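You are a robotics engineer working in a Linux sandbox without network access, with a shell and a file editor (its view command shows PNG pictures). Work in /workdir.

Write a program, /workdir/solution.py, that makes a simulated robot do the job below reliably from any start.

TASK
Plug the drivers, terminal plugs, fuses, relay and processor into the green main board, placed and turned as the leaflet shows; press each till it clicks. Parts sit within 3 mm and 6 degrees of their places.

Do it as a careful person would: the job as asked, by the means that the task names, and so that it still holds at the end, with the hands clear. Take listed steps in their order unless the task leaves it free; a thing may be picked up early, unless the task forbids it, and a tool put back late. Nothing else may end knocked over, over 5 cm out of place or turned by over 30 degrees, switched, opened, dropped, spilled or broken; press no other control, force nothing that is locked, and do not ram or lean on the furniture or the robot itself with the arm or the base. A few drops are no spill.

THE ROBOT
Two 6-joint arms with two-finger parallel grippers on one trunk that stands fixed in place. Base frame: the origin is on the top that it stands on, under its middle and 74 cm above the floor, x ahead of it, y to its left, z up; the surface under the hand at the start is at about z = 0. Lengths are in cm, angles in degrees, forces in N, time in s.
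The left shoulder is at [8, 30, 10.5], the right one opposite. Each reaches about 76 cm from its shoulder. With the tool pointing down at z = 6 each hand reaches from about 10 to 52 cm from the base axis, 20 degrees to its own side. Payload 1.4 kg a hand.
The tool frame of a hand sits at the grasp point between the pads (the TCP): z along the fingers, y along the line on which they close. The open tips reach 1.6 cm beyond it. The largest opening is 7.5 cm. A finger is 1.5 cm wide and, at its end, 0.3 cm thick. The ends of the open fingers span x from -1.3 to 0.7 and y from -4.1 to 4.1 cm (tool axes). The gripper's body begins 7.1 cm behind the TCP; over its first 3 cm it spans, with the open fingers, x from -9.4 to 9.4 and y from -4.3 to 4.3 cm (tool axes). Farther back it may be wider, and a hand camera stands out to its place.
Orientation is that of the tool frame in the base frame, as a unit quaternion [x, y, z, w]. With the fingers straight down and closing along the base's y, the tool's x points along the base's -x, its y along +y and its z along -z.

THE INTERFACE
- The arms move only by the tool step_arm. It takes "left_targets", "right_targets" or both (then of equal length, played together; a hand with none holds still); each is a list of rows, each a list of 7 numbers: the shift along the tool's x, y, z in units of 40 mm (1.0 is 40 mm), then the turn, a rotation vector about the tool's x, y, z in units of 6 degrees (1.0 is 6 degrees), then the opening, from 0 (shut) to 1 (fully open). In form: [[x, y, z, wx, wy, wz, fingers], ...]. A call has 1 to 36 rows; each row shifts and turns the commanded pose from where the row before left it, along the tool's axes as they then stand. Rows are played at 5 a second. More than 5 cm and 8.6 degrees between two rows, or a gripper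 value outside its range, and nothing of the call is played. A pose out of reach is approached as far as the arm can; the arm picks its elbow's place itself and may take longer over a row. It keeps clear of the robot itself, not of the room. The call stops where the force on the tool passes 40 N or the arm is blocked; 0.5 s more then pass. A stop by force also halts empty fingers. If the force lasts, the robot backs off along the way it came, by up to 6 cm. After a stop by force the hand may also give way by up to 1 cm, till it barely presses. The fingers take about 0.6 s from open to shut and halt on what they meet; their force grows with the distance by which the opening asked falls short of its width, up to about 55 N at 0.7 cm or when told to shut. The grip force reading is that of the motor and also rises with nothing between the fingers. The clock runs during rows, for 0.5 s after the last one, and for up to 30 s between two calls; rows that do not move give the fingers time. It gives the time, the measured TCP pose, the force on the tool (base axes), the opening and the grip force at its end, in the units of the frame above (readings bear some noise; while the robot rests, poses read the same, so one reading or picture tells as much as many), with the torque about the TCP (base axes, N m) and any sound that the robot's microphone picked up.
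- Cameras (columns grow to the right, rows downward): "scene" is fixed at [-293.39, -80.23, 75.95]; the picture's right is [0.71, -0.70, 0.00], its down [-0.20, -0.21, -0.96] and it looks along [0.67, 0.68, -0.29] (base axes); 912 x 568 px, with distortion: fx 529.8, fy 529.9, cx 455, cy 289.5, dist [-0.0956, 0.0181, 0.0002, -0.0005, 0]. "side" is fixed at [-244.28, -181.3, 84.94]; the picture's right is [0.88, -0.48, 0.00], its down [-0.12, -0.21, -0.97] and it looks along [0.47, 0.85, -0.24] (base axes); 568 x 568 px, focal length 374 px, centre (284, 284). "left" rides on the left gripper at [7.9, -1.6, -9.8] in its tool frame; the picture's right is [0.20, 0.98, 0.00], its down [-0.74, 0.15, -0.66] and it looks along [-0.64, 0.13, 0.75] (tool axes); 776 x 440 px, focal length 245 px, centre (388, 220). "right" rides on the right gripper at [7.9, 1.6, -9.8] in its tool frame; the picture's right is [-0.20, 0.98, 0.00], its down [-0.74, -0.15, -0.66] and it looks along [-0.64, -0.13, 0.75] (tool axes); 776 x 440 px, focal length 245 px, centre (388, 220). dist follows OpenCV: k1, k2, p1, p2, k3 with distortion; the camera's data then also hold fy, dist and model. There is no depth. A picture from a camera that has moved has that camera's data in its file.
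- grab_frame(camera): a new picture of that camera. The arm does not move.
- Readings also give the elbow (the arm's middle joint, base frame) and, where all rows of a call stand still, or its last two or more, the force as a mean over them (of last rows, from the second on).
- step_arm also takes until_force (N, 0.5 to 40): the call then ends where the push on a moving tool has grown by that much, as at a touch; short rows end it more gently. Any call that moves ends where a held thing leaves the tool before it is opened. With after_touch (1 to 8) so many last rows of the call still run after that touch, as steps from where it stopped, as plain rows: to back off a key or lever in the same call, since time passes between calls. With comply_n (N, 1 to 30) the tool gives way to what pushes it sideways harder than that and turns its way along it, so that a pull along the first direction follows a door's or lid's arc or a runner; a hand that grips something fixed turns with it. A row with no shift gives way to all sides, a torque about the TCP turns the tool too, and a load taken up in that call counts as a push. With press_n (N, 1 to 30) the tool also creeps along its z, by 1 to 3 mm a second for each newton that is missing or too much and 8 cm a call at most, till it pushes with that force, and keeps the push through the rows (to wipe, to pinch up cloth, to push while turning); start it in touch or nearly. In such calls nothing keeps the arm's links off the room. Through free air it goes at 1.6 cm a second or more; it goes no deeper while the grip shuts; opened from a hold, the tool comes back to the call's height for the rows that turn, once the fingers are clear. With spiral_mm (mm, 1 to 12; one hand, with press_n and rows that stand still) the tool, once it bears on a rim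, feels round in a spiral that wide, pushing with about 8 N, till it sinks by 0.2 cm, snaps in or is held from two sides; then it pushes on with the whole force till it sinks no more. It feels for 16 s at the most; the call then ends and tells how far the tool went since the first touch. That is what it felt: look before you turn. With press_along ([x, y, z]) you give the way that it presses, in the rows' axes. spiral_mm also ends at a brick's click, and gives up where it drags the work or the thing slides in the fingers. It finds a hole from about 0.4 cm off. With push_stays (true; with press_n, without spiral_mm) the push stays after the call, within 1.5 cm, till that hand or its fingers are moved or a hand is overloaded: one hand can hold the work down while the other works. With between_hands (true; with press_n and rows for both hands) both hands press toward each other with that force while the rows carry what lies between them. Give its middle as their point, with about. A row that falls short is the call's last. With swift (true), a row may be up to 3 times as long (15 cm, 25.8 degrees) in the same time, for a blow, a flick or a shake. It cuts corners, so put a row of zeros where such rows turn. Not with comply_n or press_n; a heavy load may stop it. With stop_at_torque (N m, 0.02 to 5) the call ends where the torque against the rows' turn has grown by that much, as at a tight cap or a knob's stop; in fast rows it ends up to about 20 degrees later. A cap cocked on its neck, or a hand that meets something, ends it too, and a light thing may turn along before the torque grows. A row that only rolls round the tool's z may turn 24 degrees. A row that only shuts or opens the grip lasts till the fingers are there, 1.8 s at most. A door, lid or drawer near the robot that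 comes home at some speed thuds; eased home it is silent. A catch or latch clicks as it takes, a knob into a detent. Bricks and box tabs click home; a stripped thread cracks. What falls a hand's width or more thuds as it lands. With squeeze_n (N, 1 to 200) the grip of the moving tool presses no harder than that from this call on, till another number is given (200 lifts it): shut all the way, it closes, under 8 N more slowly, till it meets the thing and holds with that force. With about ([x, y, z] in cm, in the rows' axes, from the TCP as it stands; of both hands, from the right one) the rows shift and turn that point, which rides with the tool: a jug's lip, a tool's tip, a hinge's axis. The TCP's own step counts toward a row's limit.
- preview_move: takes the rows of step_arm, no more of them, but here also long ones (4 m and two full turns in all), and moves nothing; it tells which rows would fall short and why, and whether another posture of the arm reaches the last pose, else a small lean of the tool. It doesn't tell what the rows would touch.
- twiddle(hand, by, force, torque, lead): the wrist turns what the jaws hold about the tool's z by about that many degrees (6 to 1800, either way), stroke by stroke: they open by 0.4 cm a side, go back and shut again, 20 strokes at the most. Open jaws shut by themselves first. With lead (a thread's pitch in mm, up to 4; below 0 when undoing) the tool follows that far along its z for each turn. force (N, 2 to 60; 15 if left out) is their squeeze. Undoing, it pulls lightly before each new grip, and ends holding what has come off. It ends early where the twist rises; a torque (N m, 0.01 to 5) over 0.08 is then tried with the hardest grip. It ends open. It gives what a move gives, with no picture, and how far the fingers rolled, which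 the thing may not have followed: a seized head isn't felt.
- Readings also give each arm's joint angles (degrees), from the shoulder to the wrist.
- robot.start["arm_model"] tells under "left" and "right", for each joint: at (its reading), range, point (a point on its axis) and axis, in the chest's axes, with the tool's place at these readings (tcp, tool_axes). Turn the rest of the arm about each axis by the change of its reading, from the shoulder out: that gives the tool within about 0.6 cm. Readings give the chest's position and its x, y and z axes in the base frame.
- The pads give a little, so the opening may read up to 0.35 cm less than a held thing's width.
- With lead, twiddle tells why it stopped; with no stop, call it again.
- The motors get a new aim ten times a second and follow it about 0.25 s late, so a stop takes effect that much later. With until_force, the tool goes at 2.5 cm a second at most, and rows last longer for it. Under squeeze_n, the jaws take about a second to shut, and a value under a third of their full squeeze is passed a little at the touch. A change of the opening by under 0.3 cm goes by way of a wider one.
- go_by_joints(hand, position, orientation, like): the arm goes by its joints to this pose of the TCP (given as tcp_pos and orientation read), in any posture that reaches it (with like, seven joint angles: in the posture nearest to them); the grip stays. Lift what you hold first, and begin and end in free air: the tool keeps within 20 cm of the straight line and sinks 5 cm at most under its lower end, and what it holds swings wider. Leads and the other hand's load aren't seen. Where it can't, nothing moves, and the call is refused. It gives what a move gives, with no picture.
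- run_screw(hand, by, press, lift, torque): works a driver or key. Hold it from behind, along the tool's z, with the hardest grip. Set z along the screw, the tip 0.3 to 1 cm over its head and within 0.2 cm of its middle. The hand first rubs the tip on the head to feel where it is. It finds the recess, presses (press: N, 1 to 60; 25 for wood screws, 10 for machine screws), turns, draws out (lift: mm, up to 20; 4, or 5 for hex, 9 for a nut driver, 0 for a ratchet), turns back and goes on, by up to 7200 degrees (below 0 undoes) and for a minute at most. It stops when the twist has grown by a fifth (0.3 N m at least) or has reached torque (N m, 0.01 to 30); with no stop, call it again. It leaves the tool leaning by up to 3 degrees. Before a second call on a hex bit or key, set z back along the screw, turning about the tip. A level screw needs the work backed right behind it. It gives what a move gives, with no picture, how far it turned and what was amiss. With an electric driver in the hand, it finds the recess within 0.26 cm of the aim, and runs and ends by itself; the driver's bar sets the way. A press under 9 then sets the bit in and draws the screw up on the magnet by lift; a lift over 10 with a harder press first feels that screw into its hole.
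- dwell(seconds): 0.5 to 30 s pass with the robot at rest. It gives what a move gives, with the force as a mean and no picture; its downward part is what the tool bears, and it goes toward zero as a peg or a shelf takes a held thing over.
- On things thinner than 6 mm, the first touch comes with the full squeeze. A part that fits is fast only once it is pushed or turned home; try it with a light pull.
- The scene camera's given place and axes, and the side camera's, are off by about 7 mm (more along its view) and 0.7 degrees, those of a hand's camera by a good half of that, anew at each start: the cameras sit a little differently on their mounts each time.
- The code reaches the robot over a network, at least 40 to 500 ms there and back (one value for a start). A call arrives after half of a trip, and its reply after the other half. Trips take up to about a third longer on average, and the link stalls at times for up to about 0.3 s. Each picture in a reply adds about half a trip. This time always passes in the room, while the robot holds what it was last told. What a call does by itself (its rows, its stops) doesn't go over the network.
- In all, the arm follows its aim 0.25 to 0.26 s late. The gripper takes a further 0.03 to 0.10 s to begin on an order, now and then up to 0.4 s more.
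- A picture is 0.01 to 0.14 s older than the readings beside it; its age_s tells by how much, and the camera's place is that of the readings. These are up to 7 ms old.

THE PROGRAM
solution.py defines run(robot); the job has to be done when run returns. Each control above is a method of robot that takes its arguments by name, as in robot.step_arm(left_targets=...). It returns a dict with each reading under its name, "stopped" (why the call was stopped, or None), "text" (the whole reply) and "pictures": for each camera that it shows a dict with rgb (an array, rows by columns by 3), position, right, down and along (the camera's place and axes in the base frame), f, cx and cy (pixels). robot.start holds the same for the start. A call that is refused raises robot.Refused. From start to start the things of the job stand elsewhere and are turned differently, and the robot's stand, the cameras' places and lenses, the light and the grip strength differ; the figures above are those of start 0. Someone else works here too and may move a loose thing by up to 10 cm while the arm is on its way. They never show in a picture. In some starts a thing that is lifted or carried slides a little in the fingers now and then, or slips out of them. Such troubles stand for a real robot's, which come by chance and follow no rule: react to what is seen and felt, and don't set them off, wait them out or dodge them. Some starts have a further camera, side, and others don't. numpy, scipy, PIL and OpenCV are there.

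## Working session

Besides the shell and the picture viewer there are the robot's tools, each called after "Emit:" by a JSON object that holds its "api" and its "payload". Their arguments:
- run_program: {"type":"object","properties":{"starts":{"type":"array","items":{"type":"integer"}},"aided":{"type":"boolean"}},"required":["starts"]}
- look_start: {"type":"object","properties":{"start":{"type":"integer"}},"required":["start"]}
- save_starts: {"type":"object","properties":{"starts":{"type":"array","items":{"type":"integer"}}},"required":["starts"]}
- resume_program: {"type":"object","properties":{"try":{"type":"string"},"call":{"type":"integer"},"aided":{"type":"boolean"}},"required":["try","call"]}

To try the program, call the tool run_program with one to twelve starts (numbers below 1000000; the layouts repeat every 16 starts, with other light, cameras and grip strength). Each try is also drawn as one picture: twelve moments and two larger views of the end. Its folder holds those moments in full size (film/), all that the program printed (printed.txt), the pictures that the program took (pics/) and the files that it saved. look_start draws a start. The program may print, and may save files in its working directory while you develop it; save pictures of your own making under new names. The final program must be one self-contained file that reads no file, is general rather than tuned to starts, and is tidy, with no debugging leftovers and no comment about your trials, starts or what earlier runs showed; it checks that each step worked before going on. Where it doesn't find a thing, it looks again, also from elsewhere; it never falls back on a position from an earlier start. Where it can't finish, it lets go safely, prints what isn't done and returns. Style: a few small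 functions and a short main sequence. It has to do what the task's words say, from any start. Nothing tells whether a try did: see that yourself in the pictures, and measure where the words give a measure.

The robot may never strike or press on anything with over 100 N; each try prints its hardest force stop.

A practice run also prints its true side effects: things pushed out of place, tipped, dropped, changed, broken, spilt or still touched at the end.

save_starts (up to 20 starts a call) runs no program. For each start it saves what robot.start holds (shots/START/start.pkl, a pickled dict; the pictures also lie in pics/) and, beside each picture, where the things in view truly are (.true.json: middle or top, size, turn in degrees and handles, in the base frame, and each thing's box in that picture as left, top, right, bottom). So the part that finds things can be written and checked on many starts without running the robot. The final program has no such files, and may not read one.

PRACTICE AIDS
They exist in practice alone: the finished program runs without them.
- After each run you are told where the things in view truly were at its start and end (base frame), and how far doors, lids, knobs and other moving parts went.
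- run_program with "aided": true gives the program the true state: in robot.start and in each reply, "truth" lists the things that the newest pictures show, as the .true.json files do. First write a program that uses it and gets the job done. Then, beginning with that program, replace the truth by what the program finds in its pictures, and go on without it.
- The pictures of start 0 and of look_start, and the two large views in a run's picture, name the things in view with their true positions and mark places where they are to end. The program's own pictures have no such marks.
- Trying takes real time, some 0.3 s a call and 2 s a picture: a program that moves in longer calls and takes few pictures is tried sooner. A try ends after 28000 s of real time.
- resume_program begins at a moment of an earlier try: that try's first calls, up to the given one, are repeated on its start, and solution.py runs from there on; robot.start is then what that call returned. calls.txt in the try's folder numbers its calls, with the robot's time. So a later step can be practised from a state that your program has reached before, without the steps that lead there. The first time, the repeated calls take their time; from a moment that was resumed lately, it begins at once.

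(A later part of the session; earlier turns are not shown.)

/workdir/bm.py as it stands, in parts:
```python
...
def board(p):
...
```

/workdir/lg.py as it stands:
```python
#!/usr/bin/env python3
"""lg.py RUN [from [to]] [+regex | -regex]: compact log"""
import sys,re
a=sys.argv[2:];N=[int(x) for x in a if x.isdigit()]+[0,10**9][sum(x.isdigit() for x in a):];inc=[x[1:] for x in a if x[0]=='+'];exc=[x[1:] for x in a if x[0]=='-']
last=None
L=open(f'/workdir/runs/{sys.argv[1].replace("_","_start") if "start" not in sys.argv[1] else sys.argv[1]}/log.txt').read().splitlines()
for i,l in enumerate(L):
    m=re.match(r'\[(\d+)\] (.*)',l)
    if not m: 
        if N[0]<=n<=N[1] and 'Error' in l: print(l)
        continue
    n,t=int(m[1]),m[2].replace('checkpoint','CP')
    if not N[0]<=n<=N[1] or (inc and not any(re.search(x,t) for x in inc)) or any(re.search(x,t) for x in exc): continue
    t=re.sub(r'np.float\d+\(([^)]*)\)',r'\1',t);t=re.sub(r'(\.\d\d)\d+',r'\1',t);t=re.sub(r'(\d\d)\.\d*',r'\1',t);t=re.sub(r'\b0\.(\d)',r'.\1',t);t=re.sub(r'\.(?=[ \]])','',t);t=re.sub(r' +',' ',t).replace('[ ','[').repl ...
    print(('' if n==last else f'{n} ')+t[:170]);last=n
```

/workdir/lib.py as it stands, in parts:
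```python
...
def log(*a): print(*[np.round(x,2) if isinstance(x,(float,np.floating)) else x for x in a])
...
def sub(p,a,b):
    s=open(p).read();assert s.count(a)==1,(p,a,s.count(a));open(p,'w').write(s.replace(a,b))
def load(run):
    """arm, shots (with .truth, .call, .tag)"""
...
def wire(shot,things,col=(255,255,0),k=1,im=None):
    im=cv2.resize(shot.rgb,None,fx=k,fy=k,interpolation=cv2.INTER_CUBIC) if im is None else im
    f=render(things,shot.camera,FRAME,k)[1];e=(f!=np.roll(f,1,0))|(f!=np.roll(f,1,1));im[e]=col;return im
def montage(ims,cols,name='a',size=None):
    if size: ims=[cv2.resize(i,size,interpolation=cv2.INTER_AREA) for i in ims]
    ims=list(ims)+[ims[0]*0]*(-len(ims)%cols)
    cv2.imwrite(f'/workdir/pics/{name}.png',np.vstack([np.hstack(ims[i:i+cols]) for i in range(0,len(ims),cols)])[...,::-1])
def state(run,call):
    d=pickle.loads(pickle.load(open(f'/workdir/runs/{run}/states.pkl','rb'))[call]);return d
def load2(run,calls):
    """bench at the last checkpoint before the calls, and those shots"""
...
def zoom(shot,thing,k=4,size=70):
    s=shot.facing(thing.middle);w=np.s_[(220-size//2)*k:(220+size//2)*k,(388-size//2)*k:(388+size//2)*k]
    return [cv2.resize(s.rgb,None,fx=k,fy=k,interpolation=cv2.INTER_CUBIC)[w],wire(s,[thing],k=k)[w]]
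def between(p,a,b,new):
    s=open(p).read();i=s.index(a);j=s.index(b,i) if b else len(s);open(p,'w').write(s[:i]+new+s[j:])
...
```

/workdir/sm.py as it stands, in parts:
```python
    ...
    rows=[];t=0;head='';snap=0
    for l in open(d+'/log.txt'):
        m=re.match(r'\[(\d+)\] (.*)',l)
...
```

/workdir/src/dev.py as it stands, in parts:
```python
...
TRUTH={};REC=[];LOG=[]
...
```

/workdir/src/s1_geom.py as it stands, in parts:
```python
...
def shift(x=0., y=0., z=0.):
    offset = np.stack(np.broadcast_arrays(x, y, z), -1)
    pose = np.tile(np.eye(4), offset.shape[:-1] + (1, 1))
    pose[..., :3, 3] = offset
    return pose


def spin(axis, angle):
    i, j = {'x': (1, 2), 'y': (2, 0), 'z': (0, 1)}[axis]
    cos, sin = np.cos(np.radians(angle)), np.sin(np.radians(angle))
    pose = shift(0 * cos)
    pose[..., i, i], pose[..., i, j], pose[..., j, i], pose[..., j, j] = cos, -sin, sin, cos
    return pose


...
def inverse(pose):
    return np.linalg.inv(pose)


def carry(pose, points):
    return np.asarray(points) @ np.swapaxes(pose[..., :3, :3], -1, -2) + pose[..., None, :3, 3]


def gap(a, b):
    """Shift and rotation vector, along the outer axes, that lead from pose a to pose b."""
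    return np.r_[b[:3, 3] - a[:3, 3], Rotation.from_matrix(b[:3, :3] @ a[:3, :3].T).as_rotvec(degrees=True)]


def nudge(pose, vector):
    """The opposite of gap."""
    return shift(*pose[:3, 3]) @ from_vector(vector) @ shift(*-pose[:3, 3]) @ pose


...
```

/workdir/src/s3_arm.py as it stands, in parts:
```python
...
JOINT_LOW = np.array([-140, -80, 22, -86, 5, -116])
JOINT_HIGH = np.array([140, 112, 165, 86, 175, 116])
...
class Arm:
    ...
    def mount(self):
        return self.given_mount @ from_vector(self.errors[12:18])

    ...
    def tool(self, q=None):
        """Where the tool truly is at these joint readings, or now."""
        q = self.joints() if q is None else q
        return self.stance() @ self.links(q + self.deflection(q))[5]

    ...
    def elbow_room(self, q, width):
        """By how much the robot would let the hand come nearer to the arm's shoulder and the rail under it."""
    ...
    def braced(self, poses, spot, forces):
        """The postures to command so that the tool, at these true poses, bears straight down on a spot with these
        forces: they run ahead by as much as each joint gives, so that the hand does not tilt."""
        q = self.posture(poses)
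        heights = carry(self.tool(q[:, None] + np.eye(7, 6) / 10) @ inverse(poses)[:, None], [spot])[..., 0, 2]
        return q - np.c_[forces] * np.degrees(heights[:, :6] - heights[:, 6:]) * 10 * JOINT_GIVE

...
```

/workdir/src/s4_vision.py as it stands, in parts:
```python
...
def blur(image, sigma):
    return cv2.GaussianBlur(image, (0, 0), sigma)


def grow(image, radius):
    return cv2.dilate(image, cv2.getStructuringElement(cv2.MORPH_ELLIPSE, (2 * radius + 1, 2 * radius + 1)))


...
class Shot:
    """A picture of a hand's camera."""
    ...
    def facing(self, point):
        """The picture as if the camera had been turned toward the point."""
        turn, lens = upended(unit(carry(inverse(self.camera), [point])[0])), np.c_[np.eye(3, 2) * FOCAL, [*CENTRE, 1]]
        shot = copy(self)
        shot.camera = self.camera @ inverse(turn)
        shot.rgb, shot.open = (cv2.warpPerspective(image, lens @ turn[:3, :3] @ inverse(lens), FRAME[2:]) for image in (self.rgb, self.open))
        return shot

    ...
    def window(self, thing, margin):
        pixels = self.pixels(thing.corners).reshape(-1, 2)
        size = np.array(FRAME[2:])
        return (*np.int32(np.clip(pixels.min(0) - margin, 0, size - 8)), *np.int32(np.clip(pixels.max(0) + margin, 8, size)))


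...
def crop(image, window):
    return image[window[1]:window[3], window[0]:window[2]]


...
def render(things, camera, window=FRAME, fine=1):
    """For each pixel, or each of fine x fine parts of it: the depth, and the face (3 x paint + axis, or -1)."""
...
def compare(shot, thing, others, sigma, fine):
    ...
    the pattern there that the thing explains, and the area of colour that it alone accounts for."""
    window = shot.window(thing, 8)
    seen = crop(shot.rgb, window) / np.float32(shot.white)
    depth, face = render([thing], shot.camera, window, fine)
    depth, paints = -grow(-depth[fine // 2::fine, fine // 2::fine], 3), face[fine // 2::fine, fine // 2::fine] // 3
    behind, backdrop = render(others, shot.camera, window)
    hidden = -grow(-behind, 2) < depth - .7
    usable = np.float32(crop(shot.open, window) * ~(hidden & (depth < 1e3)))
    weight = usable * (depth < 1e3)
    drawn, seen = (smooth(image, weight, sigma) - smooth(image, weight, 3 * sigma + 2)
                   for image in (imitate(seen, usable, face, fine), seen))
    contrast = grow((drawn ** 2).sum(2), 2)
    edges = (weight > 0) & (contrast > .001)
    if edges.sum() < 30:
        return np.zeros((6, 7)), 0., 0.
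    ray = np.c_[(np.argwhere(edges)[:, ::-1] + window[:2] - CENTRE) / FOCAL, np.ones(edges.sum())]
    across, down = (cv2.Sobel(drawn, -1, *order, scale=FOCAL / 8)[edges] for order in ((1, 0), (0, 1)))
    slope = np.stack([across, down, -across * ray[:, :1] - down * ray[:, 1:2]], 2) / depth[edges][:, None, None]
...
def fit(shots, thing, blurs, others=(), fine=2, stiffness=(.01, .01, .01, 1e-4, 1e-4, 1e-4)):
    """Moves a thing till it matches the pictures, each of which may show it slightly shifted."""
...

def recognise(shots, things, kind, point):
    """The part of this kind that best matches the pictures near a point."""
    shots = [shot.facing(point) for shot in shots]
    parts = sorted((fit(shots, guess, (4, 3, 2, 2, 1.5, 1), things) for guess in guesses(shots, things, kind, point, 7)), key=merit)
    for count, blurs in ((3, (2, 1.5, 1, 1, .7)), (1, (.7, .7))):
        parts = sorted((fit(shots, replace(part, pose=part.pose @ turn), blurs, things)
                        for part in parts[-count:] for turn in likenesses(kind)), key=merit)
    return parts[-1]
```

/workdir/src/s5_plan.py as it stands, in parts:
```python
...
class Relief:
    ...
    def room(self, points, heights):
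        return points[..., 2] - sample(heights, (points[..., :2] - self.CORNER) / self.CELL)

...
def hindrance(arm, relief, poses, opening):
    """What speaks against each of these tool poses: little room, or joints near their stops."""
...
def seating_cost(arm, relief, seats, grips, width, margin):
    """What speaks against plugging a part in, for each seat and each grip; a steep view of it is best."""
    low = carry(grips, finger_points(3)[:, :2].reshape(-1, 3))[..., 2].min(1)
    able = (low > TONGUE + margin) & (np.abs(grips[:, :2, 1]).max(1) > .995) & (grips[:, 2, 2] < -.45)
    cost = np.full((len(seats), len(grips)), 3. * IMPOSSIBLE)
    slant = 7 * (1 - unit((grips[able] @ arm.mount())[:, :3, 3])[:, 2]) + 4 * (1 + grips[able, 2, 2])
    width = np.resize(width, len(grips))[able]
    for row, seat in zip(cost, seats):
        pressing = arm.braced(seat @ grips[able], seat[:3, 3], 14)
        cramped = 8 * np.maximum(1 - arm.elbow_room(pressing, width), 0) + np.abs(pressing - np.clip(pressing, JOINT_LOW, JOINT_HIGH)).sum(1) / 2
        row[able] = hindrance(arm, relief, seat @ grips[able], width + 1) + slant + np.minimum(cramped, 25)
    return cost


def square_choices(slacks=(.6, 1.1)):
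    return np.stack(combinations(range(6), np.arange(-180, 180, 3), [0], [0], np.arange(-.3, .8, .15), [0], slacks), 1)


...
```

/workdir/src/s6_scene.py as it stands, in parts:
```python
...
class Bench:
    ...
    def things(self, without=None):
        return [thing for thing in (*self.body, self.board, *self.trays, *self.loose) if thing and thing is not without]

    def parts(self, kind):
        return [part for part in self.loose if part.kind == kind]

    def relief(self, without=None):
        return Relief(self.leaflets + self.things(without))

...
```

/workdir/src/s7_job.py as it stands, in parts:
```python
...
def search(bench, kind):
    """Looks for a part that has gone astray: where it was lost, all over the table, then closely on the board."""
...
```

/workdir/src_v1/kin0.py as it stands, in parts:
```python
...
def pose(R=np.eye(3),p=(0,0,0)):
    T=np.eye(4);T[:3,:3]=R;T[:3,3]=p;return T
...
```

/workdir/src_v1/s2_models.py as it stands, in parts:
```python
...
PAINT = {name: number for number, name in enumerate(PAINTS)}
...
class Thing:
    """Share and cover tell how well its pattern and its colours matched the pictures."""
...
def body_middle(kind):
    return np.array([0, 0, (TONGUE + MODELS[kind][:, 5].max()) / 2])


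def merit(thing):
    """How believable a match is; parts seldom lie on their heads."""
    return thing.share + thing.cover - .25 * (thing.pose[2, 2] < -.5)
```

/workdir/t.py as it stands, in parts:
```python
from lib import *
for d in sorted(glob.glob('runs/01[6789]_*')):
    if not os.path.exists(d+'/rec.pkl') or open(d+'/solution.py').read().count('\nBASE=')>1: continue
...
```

```bash
cd /workdir && ./lg.py 019_12 432 608 -stock -upset -CP | cut -c1-150 | sed 's/yellow fuse at//; s/last look \[[^]]*\]/LL/' | grep -v '^[0-9 ]*at grip' | head -100
```

```text
432 check [(.34, .03)] [.08 -.04 -.08 -1.02 -.21 -1.12] d [.06 -.09 -.08] tilt 0/0 dyaw 0
grip 31 .8 [1 -93 0 0 .3 0 1.1] tilt 3.0 [62 25 94 55 91 6]
436 grip 31 .8 [1 -93 0 0 .3 0 1.1] tilt 3.01 [63 25 94 55 91 6]
438 LL  [21 .68 1.44] r 34 up [0 -1 .01] yaw -34 sh .76 cv 1.59 | d [.1 0 -.19] tilt 90/90 dyaw -0
443 hold [-.04 .05 .01] moved .06 share .44 width 2.82 tilt 90/91 dyaw -0
seat [300 300] True [-38 94 13 164 92 -180]
rest 18 up [0 -1 0] [36 -13] [36 23 101 53 89 -70]
445 hold [.01 -.01 .02] moved .02 share .3 width 2.82 tilt 90/91 dyaw 0
449 laid  [36 -12 .38] r 35 up [0 -1 0] yaw 15 sh .00 cv .00 | d [.38 -.22 -.13] tilt 90/90 dyaw 0
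grip 18 5.7 [1 -54 0 0 .15 0 1.1] tilt 36 [50 45 81 74 120 -50]
453 grip 35 .8 [3 -90 0 0 .3 0 1.1] tilt .0 [24 19 107 52 91 99]
455 LL  [35 -11 .43] r 35 up [0 1 0] yaw 14 sh .75 cv 1.20 | d [.08 .72 -.09] tilt 89/90 dyaw -0
460 hold [0 .03 -.01] moved .03 share .53 width 2.8 tilt 89/90 dyaw -1
seat [300 300] True [-40 93 189 -194 89 -2]
rest 18 up [0 1 0] [36 -13] [38 24 100 54 91 -68]
462 hold [-.04 .02 -.01] moved .04 share -.07 width 2.8 tilt 90/90 dyaw -0
hold anew [-.11 .01 .03] [.05 3.19 -.09] .08
466 laid  [36 -12 .38] r 35 up [0 1 0] yaw -165 sh .00 cv .00 | d [.58 -.52 -.13] tilt 90/90 dyaw 0
grip 18 5.7 [3 -54 0 0 .15 0 1.1] tilt 36 [50 45 81 74 120 -50]
470 grip 39 .8 [1 96 0 0 .3 0 1.1] tilt 6.0 [40 26 98 56 96 -65]
472 LL  [35 -11 .47] r 35 up [0 1 -0] yaw 15 sh .84 cv 1.27 | d [.19 -.02 -.05] tilt 90/90 dyaw -0
478 hold [.02 .04 .02] moved .05 share .25 width 2.84 tilt 89/90 dyaw -0
hold anew [.05 .04 -0] [0 5.91 .04] .37
seat [300 300] True [-41 103 163 -185 88 179]
rest 18 up [0 1 0] [36 -13] [21 19 108 50 85 95]
480 hold [.03 .02 .02] moved .03 share .69 width 2.84 tilt 91/90 dyaw -1
485 laid  [36 -12 .38] r 35 up [0 1 0] yaw -165 sh .00 cv .00 | d [.58 .18 -.13] tilt 90/90 dyaw 0
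grip 18 5.7 [3 -54 0 0 .15 0 1.1] tilt 36 [50 45 81 74 120 -50]
489 grip 20 7.64 [3 -54 0 0 .15 0 1.1] tilt 36 [50 44 82 74 120 -50]
491 LL  [35 -12 .41] r 34 up [0 1 0] yaw -165 sh .92 cv 1.59 | d [.15 -.07 -.1] tilt 90/90 dyaw 0
498 hold [.14 .06 .14] moved .21 share .81 width 2.81 tilt 90/90 dyaw -0
seat [12 329] True [-39 -34 160 -1 91 -2]
500 hold [-.02 -.01 0] moved .02 share .89 width 2.81 tilt 0/1 dyaw -1
sight [-.16 .09 3.49 .4 .52 .42] .55 d [-.02 -.04 -.07] tilt 1/1 dyaw -1
504 hold [-.01 -.01 -.01] moved .02 share .79 width 2.81 tilt 1/1 dyaw -0
506 SETBACK the main board has moved
seat [24 329] True [-38 -34 160 -2 91 -2]
508 hold [-.02 -.02 0] moved .02 share .88 width 2.81 tilt 0/1 dyaw -1
sight [-.01 -.23 3.64 -.04 .48 .72] .57 d [-.09 -.11 -.02] tilt 0/1 dyaw -0
512 hold [-.02 -.01 -0] moved .01 share .79 width 2.81 tilt 0/1 dyaw -1
sight [-.1 -.04 1.29 .22 .13 -.56] .43 d [-.09 -.07 -.07] tilt 0/1 dyaw -1
514 press 5 [-2.4, .8, 8.3] [-.07 -.02 .33 -.11 .32 -.06]
515 press 10 [1.1, -.4, 11] [-.32 .02 -.11 .09 1.05 -.2]
516 SAYS heard: snap
press 15 [-.6, -4.7, 12] [-.46 .14 -.65 .04 1.68 -.58]
517 SAYS right hand out of reach, approached as far as the arm can: row 1 (row 1: the arm would meet the robot's body; short by .3 cm and 1.0 degrees)
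SETBACK stopped in row 2 (right hand): the arm was blocked; the commanded pose is now the measured one
518 seat [36 329] True [-38 -34 160 -2 91 -2]
519 SAYS heard: pop
522 hold [-.02 -.01 0] moved .02 share .88 width 2.81 tilt 0/1 dyaw -2
524 SETBACK the main board has moved
seat [46 329] True [-38 -38 161 0 93 -1]
rest 53 up [0 1 0] [45 -19] [39 27 110 36 128 -99]
526 hold [0 0 -0] moved .0 share .63 width 2.81 tilt 90/90 dyaw 0
530 laid  [44 -18 .38] r 40 up [0 1 0] yaw -135 sh .00 cv .00 | d [.19 .07 -.11] tilt 90/90 dyaw 0
grip 52 5.69 [3 -54 0 0 .15 0 1.1] tilt 36 [38 27 110 35 127 -99]
534 grip 80 .8 [1 -90 0 0 .3 0 1.1] tilt .0 [12 36 82 60 92 56]
536 LL  [43 -17 .41] r 40 up [0 -1 .01] yaw -135 sh .74 cv 1.23 | d [-.49 .61 -.08] tilt 89/90 dyaw 
542 hold [.03 .06 0] moved .06 share .38 width 2.81 tilt 90/90 dyaw 1
seat [300 300] True [-39 82 34 152 91 -180]
rest 53 up [0 -1 0] [39 -14] [34 26 97 54 92 -87]
544 hold [-.01 0 -.01] moved .02 share -.29 width 2.81 tilt 90/89 dyaw 1
hold anew [-.12 -.01 .02] [.04 3.13 -.03] -.11
548 laid  [39 -13 .38] r 37 up [0 -1 0] yaw 30 sh .00 cv .00 | d [.57 -.73 -.12] tilt 90/90 dyaw 0
grip 57 9.81 [4 -48 0 0 0 0 1.1] tilt 48 [25 -1 144 -13 88 -4]
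552 grip 58 10 [5 132 0 0 0 0 1.1] tilt 48 [27 -1 144 -14 90 -2]
554 LL  [38 -12 .4] r 37 up [-.01 -1 0] yaw -150 sh .81 cv .69 | d [.02 -.02 -.1] tilt 90/90 dyaw -0
559 hold [.04 .06 .03] moved .08 share .67 width 2.79 tilt 90/90 dyaw 0
seat [300 300] False [-26 86 38 144 125 90]
rest 15 up [1 0 0] [17 11] [53 40 90 54 48 79]
561 hold [-.03 0 -.02] moved .03 share .83 width 2.79 tilt 90/90 dyaw -32
565 laid  [17 10 1.43] r 42 up [1 0 0] yaw 60 sh .00 cv .00 | d [.15 .12 -.25] tilt 90/90 dyaw 12
grip 3.12 1.78 [0 42 0 0 0 0 1.1] tilt 48 [79 6 131 -7 105 13]
569 grip 49 .74 [0 -117 0 0 .6 0 1.1] tilt 27 [76 19 106 26 98 15]
571 LL  [16 9.56 1.42] r 41 up [-1 0 -0] yaw -174 sh .67 cv .52 | d [-.28 -.65 -.26] tilt 90/90 dyaw
576 hold [0 .05 0] moved .05 share .47 width .79 tilt 91/89 dyaw 19
seat [300 300] True [-72 74 94 142 43 145]
rest 12 up [-1 0 0] [36 -9.41] [38 25 96 60 118 98]
578 hold [0 0 0] moved .01 share .8 width .79 tilt 90/90 dyaw -40
582 laid  [36 -10 1.43] r 36 up [-1 0 0] yaw 3 sh .00 cv .00 | d [-.3 .69 -.19] tilt 90/90 dyaw -48
grip 4.25 2.54 [2 48 0 0 -.3 0 1.1] tilt 42 [17 29 93 67 50 -108]
586 grip 4.72 3.01 [2 48 0 0 -.3 0 1.1] tilt 42 [45 31 91 70 131 109]
588 LL  [37 -11 1.42] r 36 up [-1 0 -0] yaw 14 sh .92 cv .18 | d [-.02 .08 -.19] tilt 90/90 dyaw 18
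594 hold [-.07 .08 -.06] moved .12 share .9 width .78 tilt 90/90 dyaw 48
seat [1.71 196] True [-70 28 109 69 53 48]
596 hold [.02 -.03 .01] moved .04 share .73 width .78 tilt 0/0 dyaw 1
sight [.05 -.06 3.62 .32 .19 .4] .44 d [-.07 -.06 .06] tilt 0/0 dyaw 0
598 hold [.02 -.03 .01] moved .04 share .75 width .78 tilt 0/0 dyaw 0
sight [-.06 -.04 1.31 .43 .16 .09] .44 d [-.06 -.13 .05] tilt 0/0 dyaw 0
600 press 5 [-1.1, .7, 6.5] [-.08 .05 .38 -.18 -.65 -.39]
601 press 10 [-.2, -.4, 10] [-.06 -.05 .17 -.55 -.71 -.4]
602 SAYS heard: snap
press 15 [-.9, .1, 14] [-.05 -.05 -.24 -1.1 -.23 .03]
603 press 20 [-.7, .7, 19] [-.1 -.12 -.36 -1.19 -.17 .14]
608 check [(.52, -.01)] [-.03 .05 -.15 .1 -.28 .78] d [-.07 -.06 -.06] tilt nan/0 dyaw 0
grip 48 17 [5 -42 0 0 -.15 0 .6] tilt 42 [42 -22 151 15 64 -34]
```

```bash
cd /workdir && export OMP_NUM_THREADS=1 && cat > t3.py <<'E'
from lib import *
ims=[]
for run,cs,kind in [('019_12',[451,453],'yellow fuse'),('019_12',[532,534],'yellow fuse'),('019_12',[567,569],'yellow fuse'),('019_12',[487,489],'yellow fuse')]:
    b,S=load2(run,cs);part=b.parts(kind)[0];things=b.things(part)
    V=[s.facing(part.middle) for s in S];m=body_middle(kind)
    r=recognise(S,things,kind,part.middle);print(run,cs,'recog',round(r.share,2),round(r.cover,2),(r.pose[:3,2]@part.pose[:3,2]).round(1))
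    for t in (np.eye(4),shift(*m)@spin('x',180)@shift(*-m)):
        f=fit(V,replace(r,pose=r.pose@t),(2,1.5,1,1,.7,.7),things);print('   ',round(f.share,2),round(f.cover,2),(f.pose[:3,2]@part.pose[:3,2]).round(1))
    for s in S: ims+=zoom(s,r,k=2,size=100)
montage(ims,8)
E
python3 t3.py
```

```text
019_12 [451, 453] recog 0.89 1.13 1.0
    0.89 1.13 1.0
    0.83 1.17 -1.0
019_12 [532, 534] recog 0.84 1.18 -1.0
    0.84 1.18 -1.0
    0.91 1.11 1.0
019_12 [567, 569] recog 0.79 0.52 -1.0
    0.79 0.52 -1.0
    0.77 0.54 1.0
019_12 [487, 489] recog 0.9 1.19 1.0
    0.9 1.19 1.0
    0.84 1.21 -1.0
```

View /workdir/pics/a.png

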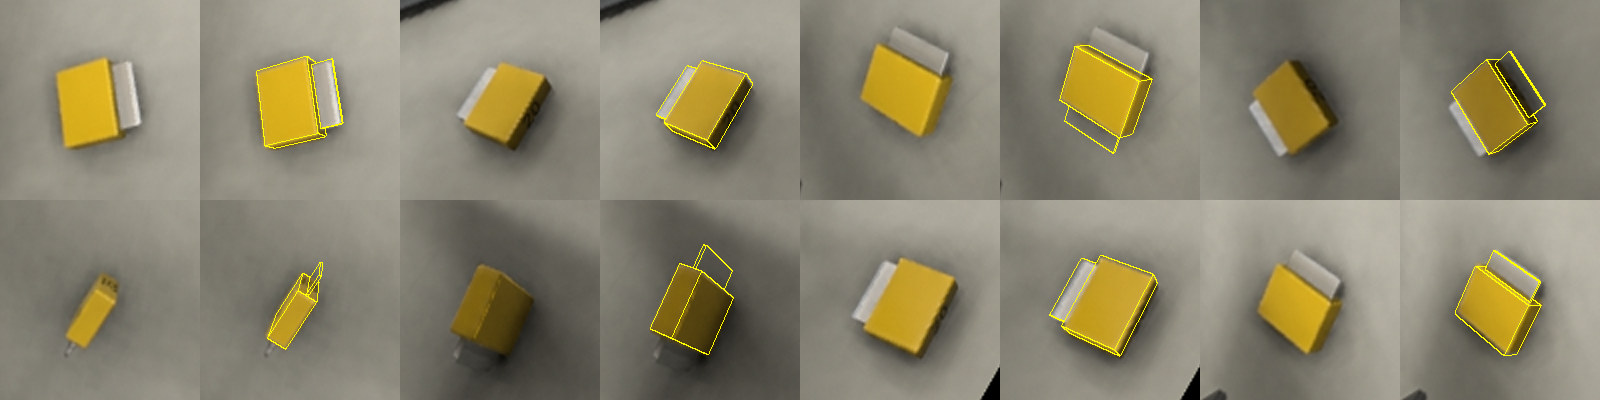

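```bash
cd /workdir && export OMP_NUM_THREADS=1 && cat > fz.py <<'E'
from lib import *
out=[]
for d in sorted(glob.glob('runs/01[6789]_*')):
    if not os.path.exists(d+'/states.pkl'): continue
    run=d[5:].replace('start','');L=open(d+'/log.txt').read();ups={int(x) for x in re.findall(r'\[(\d+)\] upset',L)}|{int(x) for x in re.findall(r'\[(\d+)\] grip',L)}
    for c,kind in dict.fromkeys(re.findall(r'\[(\d+)\] stock (\w+ fuse) [^\n]*True',L)):
        c=int(c)
        if c not in ups or c<40: continue
        try: b,S=load2(run,[c-2,c])
        except Exception as e: continue
        p=np.array(re.search(rf'\[{c}\] stock {kind} [^\n]*True {kind} at \[([^\]]*)',L)[1].split(),float)
        T=[t for s in S for t in s.truth or [] if 'fuse' in t['name']]
        if not T or 'board' not in TRUTH: continue
        things=[t for t in b.things() if t.kind!=kind]
        r=recognise(S,things,kind,p);B=TRUTH['board'];M=b.board.pose@inverse(shift(*B['centre'][:2])@spin('z',B['yaw']))
        t=min((carry(M,[t['centre']])[0] for t in T),key=lambda t:np.linalg.norm(t-p))
        for s in S: s.arm=None
        out.append((run,c,[s.facing(p) for s in S],[(x.kind,x.pose,0,0,0.,x.boxes) for x in things],(r.kind,r.pose,r.share,r.cover,r.slips),t))
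        if len(out)%10==0: print(len(out),flush=True)
pickle.dump([(a,b,[vars(s) for s in S],*r) for a,b,S,*r in out],open('/tmp/fz.pkl','wb'));print(len(out))
E
timeout 560 python3 fz.py | tail -1
cat > fz2.py <<'E'
from lib import *
for run,c,SS,things,r,t in pickle.load(open('/tmp/fz.pkl','rb')):
    V=[]
    for v in SS: s=Shot.__new__(Shot);vars(s).update(v);V.append(s)
    things=[Thing(*x) for x in things];r=Thing(*r);m=body_middle(r.kind);res=[]
    for T in (np.eye(4),shift(*m)@spin('x',180)@shift(*-m)):
        f=fit(V,replace(r,pose=r.pose@T),(1,.7,.7),things)
        bl=fit(V,replace(f,boxes=f.boxes[1:2]),[.7],things+[replace(f,boxes=f.boxes[:1])])
        res.append((np.linalg.norm((f.middle-t)[:2]),f.share,f.cover,bl.share,bl.cover))
    res=np.array(sorted(res));print(run,c,r.kind[0],abs(r.pose[2,:3]).argmax(),res[:,0],res[0,1:]-res[1,1:])
E
python3 fz2.py
```

```text
87
017_10 41 y 1 [0.39 0.94] [0.04 0.13 0.23 1.26]
017_10 49 y 1 [0.37 1.05] [0.02 0.14 0.12 1.26]
017_10 57 y 1 [0.36 1.06] [0.04 0.13 0.09 1.16]
017_10 65 y 1 [0.45 1.23] [0.08 0.1  0.17 0.9 ]
017_10 73 y 1 [0.32 1.03] [0.04 0.09 0.23 0.79]
017_10 81 y 2 [0.78 0.97] [-0.02  0.11  0.31  1.37]
017_10 89 y 2 [0.77 0.99] [-0.07  0.03 -0.33  1.31]
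017_10 97 y 0 [1.69 1.73] [ 0.18 -0.02  1.09 -0.45]
017_10 101 y 1 [0.97 1.39] [0.06 0.09 0.33 0.52]
017_10 109 y 1 [0.41 1.01] [0.04 0.1  0.25 0.84]
017_10 117 y 1 [0.34 0.91] [0.11 0.09 0.16 0.85]
017_10 125 y 1 [0.41 1.12] [0.07 0.06 0.15 0.75]
017_10 133 y 1 [0.22 0.94] [ 0.05 -0.04  0.09 -0.23]
017_10 140 y 1 [0.56 1.03] [ 0.01 -0.08  0.07 -0.59]
017_10 154 y 1 [0.38 1.12] [ 0.04  0.06 -0.03  1.02]
017_10 154 o 1 [0.36 1.12] [0.02 0.36 0.49 3.91]
017_10 158 y 1 [0.07 0.84] [0.07 0.01 0.1  0.07]
017_10 174 y 2 [0.24 0.65] [-0.11  0.06  0.18  0.2 ]
017_10 182 y 1 [0.39 1.01] [-0.   -0.   -0.29 -0.  ]
017_10 182 o 1 [1.23 2.02] [-0.12  0.32 -0.04  2.93]
017_10 186 y 0 [0.58 0.76] [ 0.    0.12 -0.14  1.41]
017_10 194 y 1 [0.18 0.74] [0.06 0.12 0.25 1.03]
017_10 202 y 1 [0.18 0.88] [0.15 0.16 0.13 1.42]
017_10 210 y 1 [0.14 0.86] [0.06 0.1  0.09 0.74]
017_10 218 y 1 [0.37 0.84] [0.16 0.11 0.12 0.79]
017_10 226 y 1 [0.15 0.85] [0.09 0.09 0.21 0.63]
017_10 234 y 1 [0.33 1.14] [0.04 0.01 0.11 0.2 ]
017_11 41 y 1 [0.28 0.54] [0.04 0.42 0.06 4.14]
017_11 63 y 1 [0.27 1.04] [ 0.06 -0.07  0.11 -0.73]
017_11 81 y 1 [0.1  0.78] [0.05 0.03 0.28 0.32]
017_11 98 y 1 [0.2 0.9] [0.06 0.03 0.36 0.48]
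017_11 117 y 1 [0.26 0.65] [ 0.06 -0.01  0.31  0.17]
017_11 138 y 1 [0.22 0.73] [0.05 0.04 0.26 0.61]
017_11 157 y 1 [0.11 0.92] [0.12 0.02 0.26 0.21]
017_11 180 y 1 [0.06 0.84] [-0.03  0.01  0.04  0.41]
017_11 201 y 1 [0.17 0.72] [-0.05  0.08  0.17  0.73]
017_11 280 y 0 [0.94 1.36] [ 0.04  0.01 -0.08 -0.17]
017_11 292 y 1 [0.09 0.84] [-0.01  0.01  0.23  0.15]
017_14 41 y 2 [0.16 0.18] [-0.01 -0.02 -0.38 -1.6 ]
017_15 41 y 1 [0.33 0.46] [ 0.05 -0.07  0.23 -0.31]
017_15 58 y 1 [0.05 0.83] [0.03 0.02 0.27 0.75]
017_15 98 y 1 [0.11 0.72] [-0.02  0.16  0.29  1.88]
017_15 117 y 1 [0.09 0.81] [-0.03  0.04  0.05  0.59]
017_15 135 y 1 [0.16 0.99] [0.02 0.03 0.15 0.34]
017_15 152 y 1 [0.19 0.9 ] [-0.05  0.    0.    0.58]
017_15 169 y 1 [0.06 0.8 ] [-0.    0.02 -0.01  0.6 ]
017_15 206 y 1 [0.03 0.83] [0.08 0.02 0.55 0.25]
017_15 228 y 1 [0.3  0.63] [0.06 0.01 0.21 0.38]
017_15 246 y 1 [0.14 0.83] [ 0.   -0.03  0.   -0.33]
017_15 373 o 1 [0.08 0.72] [-0.   -0.02  0.67  0.2 ]
017_15 381 o 1 [0.1  0.92] [ 0.07 -0.    0.31  0.21]
017_15 388 o 1 [0.07 0.77] [0.13 0.01 0.2  0.55]
017_15 396 o 1 [0.15 0.82] [0.01 0.02 0.14 0.67]
017_15 415 o 1 [0.21 0.92] [0.15 0.1  0.24 1.04]
017_15 434 o 1 [0.21 1.  ] [ 0.01  0.05 -0.05  0.06]
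017_15 451 o 1 [0.1 0.9] [ 0.09 -0.03  0.2  -0.34]
017_15 469 o 1 [0.1  0.77] [-0.03  0.05 -0.02  0.8 ]
017_15 486 o 1 [0.12 0.97] [0.16 0.1  0.35 1.  ]
017_15 503 o 1 [0.16 0.95] [-0.16  0.01 -0.2   0.25]
017_15 520 o 1 [0.05 0.79] [-0.02  0.07  0.2   1.35]
019_0 160 y 1 [0.12 0.92] [ 0.05 -0.02  0.43  0.  ]
019_0 588 o 1 [0.13 0.62] [0.09 0.37 0.13 4.67]
019_12 436 y 1 [0.22 0.93] [-0.03  0.29  0.17  3.4 ]
019_12 453 y 1 [0.24 0.77] [ 0.07 -0.04  0.52 -0.09]
019_12 470 y 1 [0.16 0.78] [0.03 0.06 0.28 0.57]
019_12 489 y 1 [0.24 0.77] [ 0.05 -0.03  0.41  0.16]
019_12 534 y 1 [0.12 0.69] [ 0.07 -0.07  0.53 -0.29]
019_12 552 y 1 [0.12 0.74] [-0.04  0.08  0.1   0.83]
019_12 569 y 0 [0.17 0.67] [-0.01  0.02 -0.04  0.38]
019_12 586 y 0 [0.1  0.79] [ 0.07 -0.03  0.02 -0.33]
019_12 612 o 1 [0.05 0.71] [-0.09  0.49 -0.15  4.76]
019_12 629 o 1 [0.06 0.79] [0.12 0.01 0.21 0.3 ]
019_12 667 o 1 [0.13 0.96] [-0.    0.07  0.11  0.72]
019_12 685 o 0 [0.16 0.82] [ 0.   -0.    0.14  0.29]
019_12 704 o 0 [0.19 0.78] [0.23 0.07 0.16 0.53]
019_4 360 o 1 [0.23 0.93] [ 0.07  0.22 -0.01  2.47]
019_4 414 y 1 [0.13 0.76] [0.01 0.07 0.   0.52]
019_4 433 y 1 [0.13 0.7 ] [0.02 0.09 0.06 0.81]
019_4 487 y 1 [0.34 0.98] [-0.01 -0.02 -0.19 -0.05]
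019_4 504 y 1 [0.32 0.77] [0.04 0.   0.41 0.08]
019_4 523 y 1 [0.81 0.92] [-0.02  0.11  0.23  0.99]
019_4 543 y 0 [0.83 1.27] [0.01 0.04 0.03 0.78]
019_4 593 y 0 [0.79 1.57] [ 0.21 -0.01  0.66 -0.1 ]
019_4 612 o 1 [0.68 1.19] [0.03 0.39 0.23 4.3 ]
019_4 629 o 1 [0.89 0.93] [-0.03 -0.06  0.03 -0.56]
019_4 753 y 0 [0.75 1.54] [ 0.1  -0.    0.3   0.37]
019_4 804 y 0 [0.43 1.09] [ 0.06 -0.02  0.14 -0.45]
```

```bash
cd /workdir && export OMP_NUM_THREADS=1 && cat > fz2.py <<'E'
from lib import *
out=[]
for run,c,SS,things,r,t in pickle.load(open('/tmp/fz.pkl','rb')):
    V=[]
    for v in SS: s=Shot.__new__(Shot);vars(s).update(v);V.append(s)
    things=[Thing(*x) for x in things];r=Thing(*r);m=body_middle(r.kind);res=[]
    for T in (np.eye(4),shift(*m)@spin('x',180)@shift(*-m)):
        f=fit(V,replace(r,pose=r.pose@T),(1,.7,.7),things);px=[]
        for s,sl in zip(V,f.slips):
            face=render([replace(f,pose=nudge(f.pose,sl)),*things],s.camera,s.window(f,2))[1];px.append(crop(s.rgb,s.window(f,2))[(face//3==PAINT['metal'])&(crop(s.open,s.window(f,2))>0)]/np.array(s.white))
        px=np.vstack(px)+1e-3;L=np.log(px) if len(px) else np.zeros((1,3))
        res.append((np.linalg.norm((f.middle-t)[:2]),f.share,f.cover,len(px),np.median(L[:,1]),np.median(L[:,2]-L[:,1])*10,np.median(L[:,0]-L[:,1])*10))
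    res=np.array(sorted(res));out.append((run,c,abs(r.pose[2,:3]).argmax(),res))
    if res[1,0]-res[0,0]>.4 and not(run=='017_10' and 50<c<230): print(run,c,r.kind[0],out[-1][2],res[0,3:],res[1,3:])
E
python3 fz2.py | tr -s ' '
```

```text
017_10 41 y 1 [449. -0.29 -0.34 0.37] [373. -0.43 -0.17 0.17]
017_10 49 y 1 [508. -0.28 -0.27 0.36] [392. -0.49 -0.17 0.17]
017_10 234 y 1 [467. -0.17 0.01 0.25] [428. -0.38 -0.15 0.13]
017_11 63 y 1 [575. -0.34 0.07 0.19] [837. -0.55 -0.11 0.15]
017_11 81 y 1 [503. -0.8 -0.3 0.33] [634. -0.66 -0.19 0.15]
017_11 98 y 1 [503. -0.44 -0.16 0.33] [558. -0.44 -0.12 0.15]
017_11 138 y 1 [641. -0.63 -0.09 0.34] [612. -0.57 -0.18 0.15]
017_11 157 y 1 [544. -0.6 -0.16 0.31] [567. -0.56 -0.13 0.15]
017_11 180 y 1 [600. -0.23 0.09 0.22] [590. -0.31 -0.06 0.12]
017_11 201 y 1 [651. -0.38 0.01 0.28] [457. -0.64 -0.2 0.16]
017_11 280 y 0 [41. -0.53 -0.1 0.14] [0. 0. 0. 0.]
017_11 292 y 1 [376. -0.13 0.21 0.15] [106. -0.06 -0.02 0.09]
017_15 58 y 1 [476. -0.47 0. 0.44] [501. -0.41 -0.16 0.22]
017_15 98 y 1 [643. -0.13 -0.07 0.31] [599. -0.2 0.01 0.16]
017_15 117 y 1 [597. -0.66 -0.4 0.65] [559. -0.31 -0.25 0.26]
017_15 135 y 1 [551. -0.28 -0.18 0.45] [548. -0.47 -0.15 0.21]
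017_15 152 y 1 [660. -0.28 -0.05 0.31] [547. -0.45 -0.27 0.21]
017_15 169 y 1 [610. -0.35 -0.11 0.36] [688. -0.53 -0.22 0.23]
017_15 206 y 1 [533. -0.1 -0.14 0.34] [600. -0.56 -0.08 0.19]
017_15 246 y 1 [541. -0.12 0.07 0.27] [641. -0.54 -0.33 0.25]
017_15 373 o 1 [587. -0.02 0.12 0.32] [582. -0.72 -0.21 0.48]
017_15 381 o 1 [719. -0.08 0.08 0.33] [709. -0.5 -0.07 0.33]
017_15 388 o 1 [556. -0.54 0.04 0.54] [652. -0.4 -0.08 0.32]
017_15 396 o 1 [575. -0.52 -0.07 0.56] [501. -0.32 -0.09 0.29]
017_15 415 o 1 [637. -0.33 0.18 0.4 ] [455. -0.57 -0.1 0.24]
017_15 434 o 1 [556. -0.49 0. 0.55] [514. -0.68 -0.11 0.25]
017_15 451 o 1 [633. -0.32 0. 0.41] [826. -0.46 -0.12 0.23]
017_15 469 o 1 [574. -0.35 -0.17 0.67] [540. -0.4 -0.21 0.29]
017_15 486 o 1 [691. -0.04 0.27 0.25] [423. -0.38 -0.05 0.23]
017_15 503 o 1 [664. -0.37 0.08 0.51] [580. -0.71 -0.25 0.23]
017_15 520 o 1 [632. -0.22 0.18 0.48] [471. -0.41 -0.15 0.22]
019_0 160 y 1 [358. 0.28 -0.05 0.17] [710. -0.66 -0.69 0.2 ]
019_0 588 o 1 [242. 0.25 0.11 0.17] [217. -0.56 0.84 -2.08]
019_12 436 y 1 [696. 0.02 -0.02 0.23] [606. -0.3 -0.62 0.27]
019_12 453 y 1 [530. 0.05 -0.18 0.24] [552. -0.63 -0.46 0.21]
019_12 470 y 1 [700. -0.33 -0.27 0.29] [560. -0.16 -0.33 0.15]
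019_12 489 y 1 [581. 0.02 -0.16 0.22] [626. -0.6 -0.43 0.19]
019_12 534 y 1 [555. -0.07 -0.25 0.21] [578. -0.68 -0.43 0.16]
019_12 552 y 1 [667. -0.33 -0.29 0.28] [469. -0.07 -0.27 0.12]
019_12 569 y 0 [273. -1.01 -0.49 0.17] [269. -0.72 -0.45 0.13]
019_12 586 y 0 [187. -0.38 -0.16 0.07] [405. -0.36 -0.45 0.19]
019_12 612 o 1 [652. -0.19 0.07 0.23] [743. -0.79 0.92 -2.38]
019_12 629 o 1 [631. -0.55 -0.3 0.38] [713. -0.45 -0.39 0.23]
019_12 667 o 1 [674. -0.34 -0.19 0.35] [505. -0.33 -0.37 0.16]
019_12 685 o 0 [280. -0.6 -0.03 -0.02] [412. -0.63 -0.46 0.18]
019_12 704 o 0 [139. -0.42 -0. 0.23] [205. -0.86 -4.94 6.25]
019_4 360 o 1 [143. -0.32 0.46 0.22] [644. -0.78 0.97 -2.12]
019_4 414 y 1 [617. -0.41 0.24 -0.07] [511. -0.16 -0.25 0.28]
019_4 433 y 1 [598. -0.54 0.04 0.11] [500. -0.05 -0.25 0.33]
019_4 487 y 1 [549. -0. 0.43 -0.12] [663. -0.95 -0.52 0.4 ]
019_4 504 y 1 [546. 0.03 0.04 0.12] [542. -0.82 -0.39 0.37]
019_4 543 y 0 [222. -0.75 -0.11 0.08] [265. -0.2 -0.33 0.29]
019_4 593 y 0 [261. -0.32 -0.06 0.15] [540. -0.48 -0.28 0.3 ]
019_4 612 o 1 [647. -0.22 0.51 0.11] [747. -1.16 0.97 -2.17]
019_4 753 y 0 [271. -0.37 0.11 0.08] [398. -0.4 -0.32 0.3 ]
019_4 804 y 0 [288. -0.35 -0.17 0.22] [412. -0.16 -0.2 0.22]
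```

```bash
cd /workdir && export OMP_NUM_THREADS=1 && cat > fz2.py <<'E'
from lib import *
def tongue_edges(shots, part):
    steps=[]
    for shot,slip in zip(shots,part.slips):
        w=shot.window(part,10);pose=nudge(part.pose,slip)
        body,whole=(np.float32(render([replace(part,pose=pose,boxes=part.boxes[:n])],shot.camera,w)[1]>=0) for n in(1,2))
        image=np.log(crop(shot.rgb,w)+np.float32(20));detail=blur(image,.8)-blur(image,2.5)
        slope=np.array(np.gradient(blur(whole,1)))*(1-grow(body,4))*crop(shot.open,w)
        across=np.abs((np.array(np.gradient(detail,axis=(0,1)))*slope[...,None]).sum(0)).max(2)
        steps.append((across.sum(),np.linalg.norm(slope,axis=0).sum()))
    a,b=np.sum(steps,0);return a/(b+20)
if not os.path.exists('/tmp/fz2.pkl'): C={}
else: C=pickle.load(open('/tmp/fz2.pkl','rb'))
X=[]
for run,c,SS,things,r,t in pickle.load(open('/tmp/fz.pkl','rb')):
    V=[]
    for v in SS: s=Shot.__new__(Shot);vars(s).update(v);V.append(s)
    things=[Thing(*x) for x in things];r=Thing(*r);m=body_middle(r.kind);res=[]
    for k,T in enumerate((np.eye(4),shift(*m)@spin('x',180)@shift(*-m))):
        if (run,c,r.kind,k) not in C: f=fit(V,replace(r,pose=r.pose@T),(1,.7,.7),things);C[run,c,r.kind,k]=(f.kind,f.pose,f.share,f.cover,f.slips)
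        f=Thing(*C[run,c,r.kind,k])
        res.append((np.linalg.norm((f.middle-t)[:2]),f.share,f.cover,100*tongue_edges(V,f)))
    res=np.array(sorted(res))
    if res[1,0]-res[0,0]>.4:
        X.append(res[:,1:])
        if res[0,3]<res[1,3]+.4: print(run,c,r.kind[0],abs(r.pose[2,:3]).argmax(),res[0],res[1])
X=np.array(X);print(len(X),np.percentile(X[:,:,2],[5,25,50,75,95],axis=0).T)
for w in [(1,1,0),(0,0,1),(1,1,.1),(1,1,.2),(1,1,.4)]: d=(X[:,0]-X[:,1])@w;print(w,(d<0).sum(),np.sort(d)[:6])
pickle.dump(C,open('/tmp/fz2.pkl','wb'))
E
python3 fz2.py | tr -s ' '
```

```text
76 [[1.61 3. 4.14 5.35 7.82]
 [0.26 0.38 0.55 0.72 1.24]]
(1, 1, 0) 11 [-0.15 -0.06 -0.06 -0.04 -0.04 -0.03]
(0, 0, 1) 0 [0.61 1.03 1.1 1.12 1.34 1.36]
(1, 1, 0.1) 0 [0.07 0.11 0.11 0.12 0.16 0.18]
(1, 1, 0.2) 0 [0.21 0.22 0.23 0.27 0.3 0.32]
(1, 1, 0.4) 0 [0.44 0.45 0.48 0.51 0.55 0.59]
```

```bash
cd /workdir && export OMP_NUM_THREADS=1 && python3 - <<'E'
from lib import *
f='src/s4_vision.py'
sub(f,"def recognise(shots",'''def tongue_edges(shots, part):
    """How crisply the outline of a part's tongue shows."""
    steps, length = 0, 20
    for shot, slip in zip(shots, part.slips):
        window, shown = shot.window(part, 10), replace(part, pose=nudge(part.pose, slip))
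        body, whole = (np.float32(render([replace(shown, boxes=part.boxes[:n])], shot.camera, window)[1] >= 0) for n in (1, 2))
        image = np.log(crop(shot.rgb, window) + np.float32(20))
        outward = np.gradient(blur(whole, 1)) * ((1 - grow(body, 4)) * crop(shot.open, window))
        steps += np.abs((np.gradient(blur(image, .8) - blur(image, 2.5), axis=(0, 1)) * outward[..., None]).sum(0)).max(2).sum()
        length += np.linalg.norm(outward, axis=0).sum()
    return steps / length


def recognise(shots''')
sub(f,"    return parts[-1]\n",'''    if 'fuse' not in kind:
        return parts[-1]
    flipped = replace(parts[-1], pose=parts[-1].pose @ shift(*2 * body_middle(kind)) @ spin('x', 180))
    return max(parts[-1], fit(shots, flipped, (1, .7, .7), things), key=lambda part: merit(part) + 20 * tongue_edges(shots, part))
''')
E
cat > t3.py <<'E'
from lib import *
ims=[]
for run,c in [('019_12',504),('019_12',522),('019_12',644),('019_12',650)]:
    b,(s,)=load2(run,[c]);arm=b.arm;part=replace(arm.held,pose=arm.tool(s.joints)@arm.held.pose)
    f=fit([s],b.board,(6,5,4,3,2,2,1.5,1,1,.6,.6),[part],fine=1);print(s.call,f.share,gap(b.board.pose,f.pose),s.camera[2,3])
    f2=fit([s],b.board,(6,5,4,3,2,2,1.5,1,1,.6,.6),[part],fine=1,stiffness=(1,1,1,1,1,1));print(f2.share,gap(b.board.pose,f2.pose))
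    ims.append(wire(s,[f]))
montage(ims,2,size=(620,352))
E
python3 t3.py
```

```text
504 -0.168895 [-0.05  0.15  0.1   0.09 -0.3   0.51] 5.605100109341201
-0.16949093 [-0.05  0.14  0.1   0.08 -0.29  0.49]
522 0.29231697 [-0.42  0.16 -0.02  1.33 -0.1   0.02] 7.644165117189457
0.337884 [-0.41  0.14 -0.04  1.02  0.   -0.64]
644 0.24691361 [-0.    0.11  0.07  0.09 -0.38  0.59] 4.713638999460676
0.243985 [ 0.    0.1   0.07  0.08 -0.38  0.51]
650 0.49341828 [ 0. -0. -0. -0.  0. -0.] 21.02675792159166
0.4933703 [ 0. -0. -0. -0.  0. -0.]
```

View /workdir/pics/a.png

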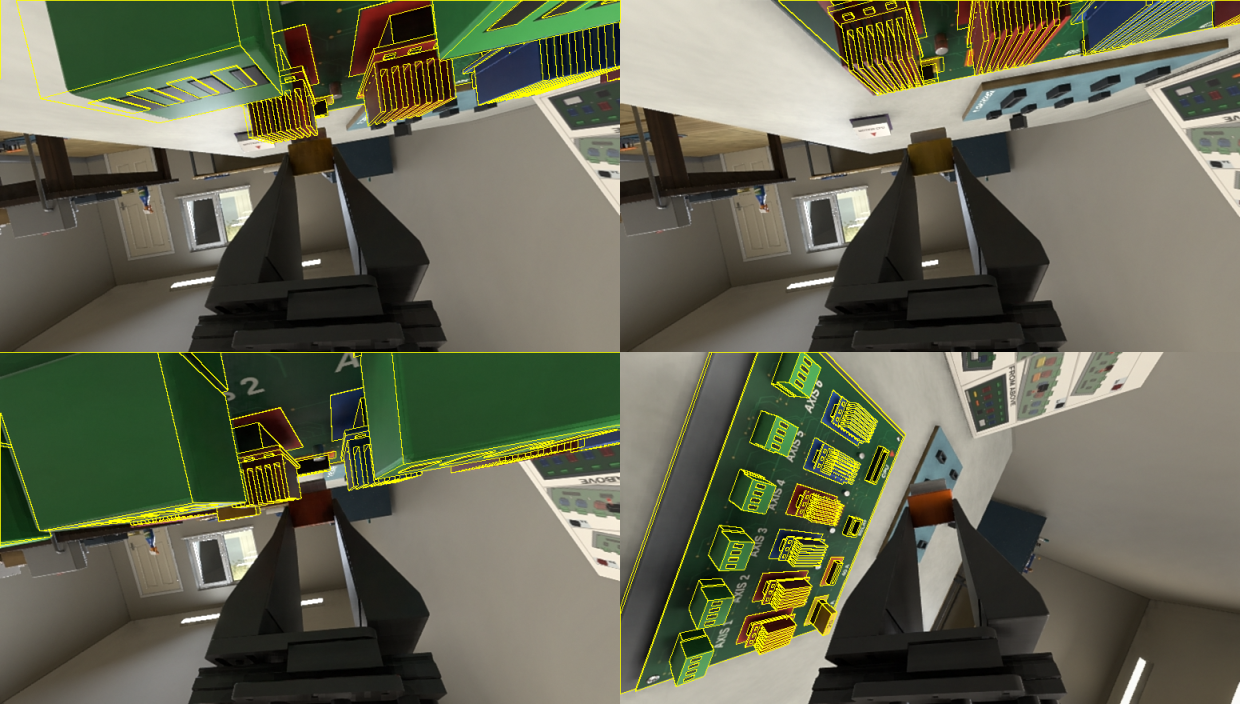

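```bash
cd /workdir && export OMP_NUM_THREADS=1 && python3 - <<'E'
from lib import *
sub('src/s4_vision.py',"    weight = usable * (depth < 1e3)\n","    weight = usable * (depth < 1e3) * (depth > 6)\n")
between('src/s5_plan.py',"    for row, seat in zip(cost, seats):","def square_choices",'''    for row, seat in zip(cost, seats):
        poses = seat @ grips[able]
        pressing = arm.braced(poses, seat[:3, 3], 14)
        cramped = (8 * np.maximum(1 - arm.elbow_room(pressing, width), 0) + np.abs(pressing - np.clip(pressing, JOINT_LOW, JOINT_HIGH)).sum(1) / 2
                   + 7 * np.maximum(3.5 - relief.room((poses @ arm.mount())[:, :3, 3], relief.coarse), 0))
        row[able] = hindrance(arm, relief, poses, width + 1) + slant + np.minimum(cramped, 25)
    return cost


''')
E
python3 t3.py | grep -v '^[-0.]*[0-9.]* \['; ./lg.py 019_4 430 445 -stock -upset -CP | cut -c1-190;  ./lg.py 019_4 487 495 -stock -upset -CP | cut -c1-190; ./pv.py 4 019_4:435,442z,444z,494z
```

```text
504 0.48059076 [ 0.21  0.09  0.09  0.39 -0.18  0.31] 5.605100109341201
522 0.574576 [-0.5   0.18  0.01  0.69  0.39 -2.08] 7.644165117189457
644 0.36781108 [-0.11  0.23  0.1   0.29 -0.43  0.01] 4.713638999460676
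650 0.49341828 [ 0. -0. -0. -0.  0. -0.] 21.02675792159166
433 grip 34 6.92 [3 -54 0 0 .15 0 1.1] tilt 36 [8 47 79 76 65 44]
435 last look [-.07 -.22 -.07 -.05 -.1 -.38] yellow fuse at [36 -14 .31] r 35 up [0 1 0] yaw 44 sh .72 cv -.29 | d [-.13 -.1 -.09] tilt 90/90 dyaw -0
439 at grip [.23 0 .31 .3 -.4 -.55]
442 hold [.29 -.07 .22] moved .37 share .21 width 2.82 tilt 90/90 dyaw 0
hold anew [.41 -.06 -.12] [0 -15 -.06] .52
SETBACK the part has turned in the fingers
seat [320 6.91] True [-14 -48 152 52 61 -56]
444 hold [.08 0 .05] moved .09 share .73 width 2.82 tilt 0/16 dyaw -0
sight [.34 .15 3.19 -.34 -.22 -.24] .56 d [-.09 -.08 -.07] tilt 0/16 dyaw -0
487 grip 63 .8 [1 -96 0 0 .3 0 1.1] tilt 6.0 [9 33 85 57 98 65]
489 last look [-.07 -.09 .01 -.26 -.15 -.17] yellow fuse at [45 -21 .39] r 40 up [0 -1 .01] yaw -150 sh .79 cv 1.21 | d [-.81 .56 -.01] tilt 90/90 dyaw 2
491 at grip [-.02 .01 .01 -.13 .01 -.11]
494 hold [.12 -.04 .07] moved .14 share .17 width 2.81 tilt 89/90 dyaw 1
hold anew [.2 -.02 .12] [.03 -13 -.09] .53
SETBACK the part has turned in the fingers
seat [300 300] True [-72 13 160 80 31 -168]
rest 47 up [0 -1 0] [50 -24] [-3 32 89 53 87 114]
```

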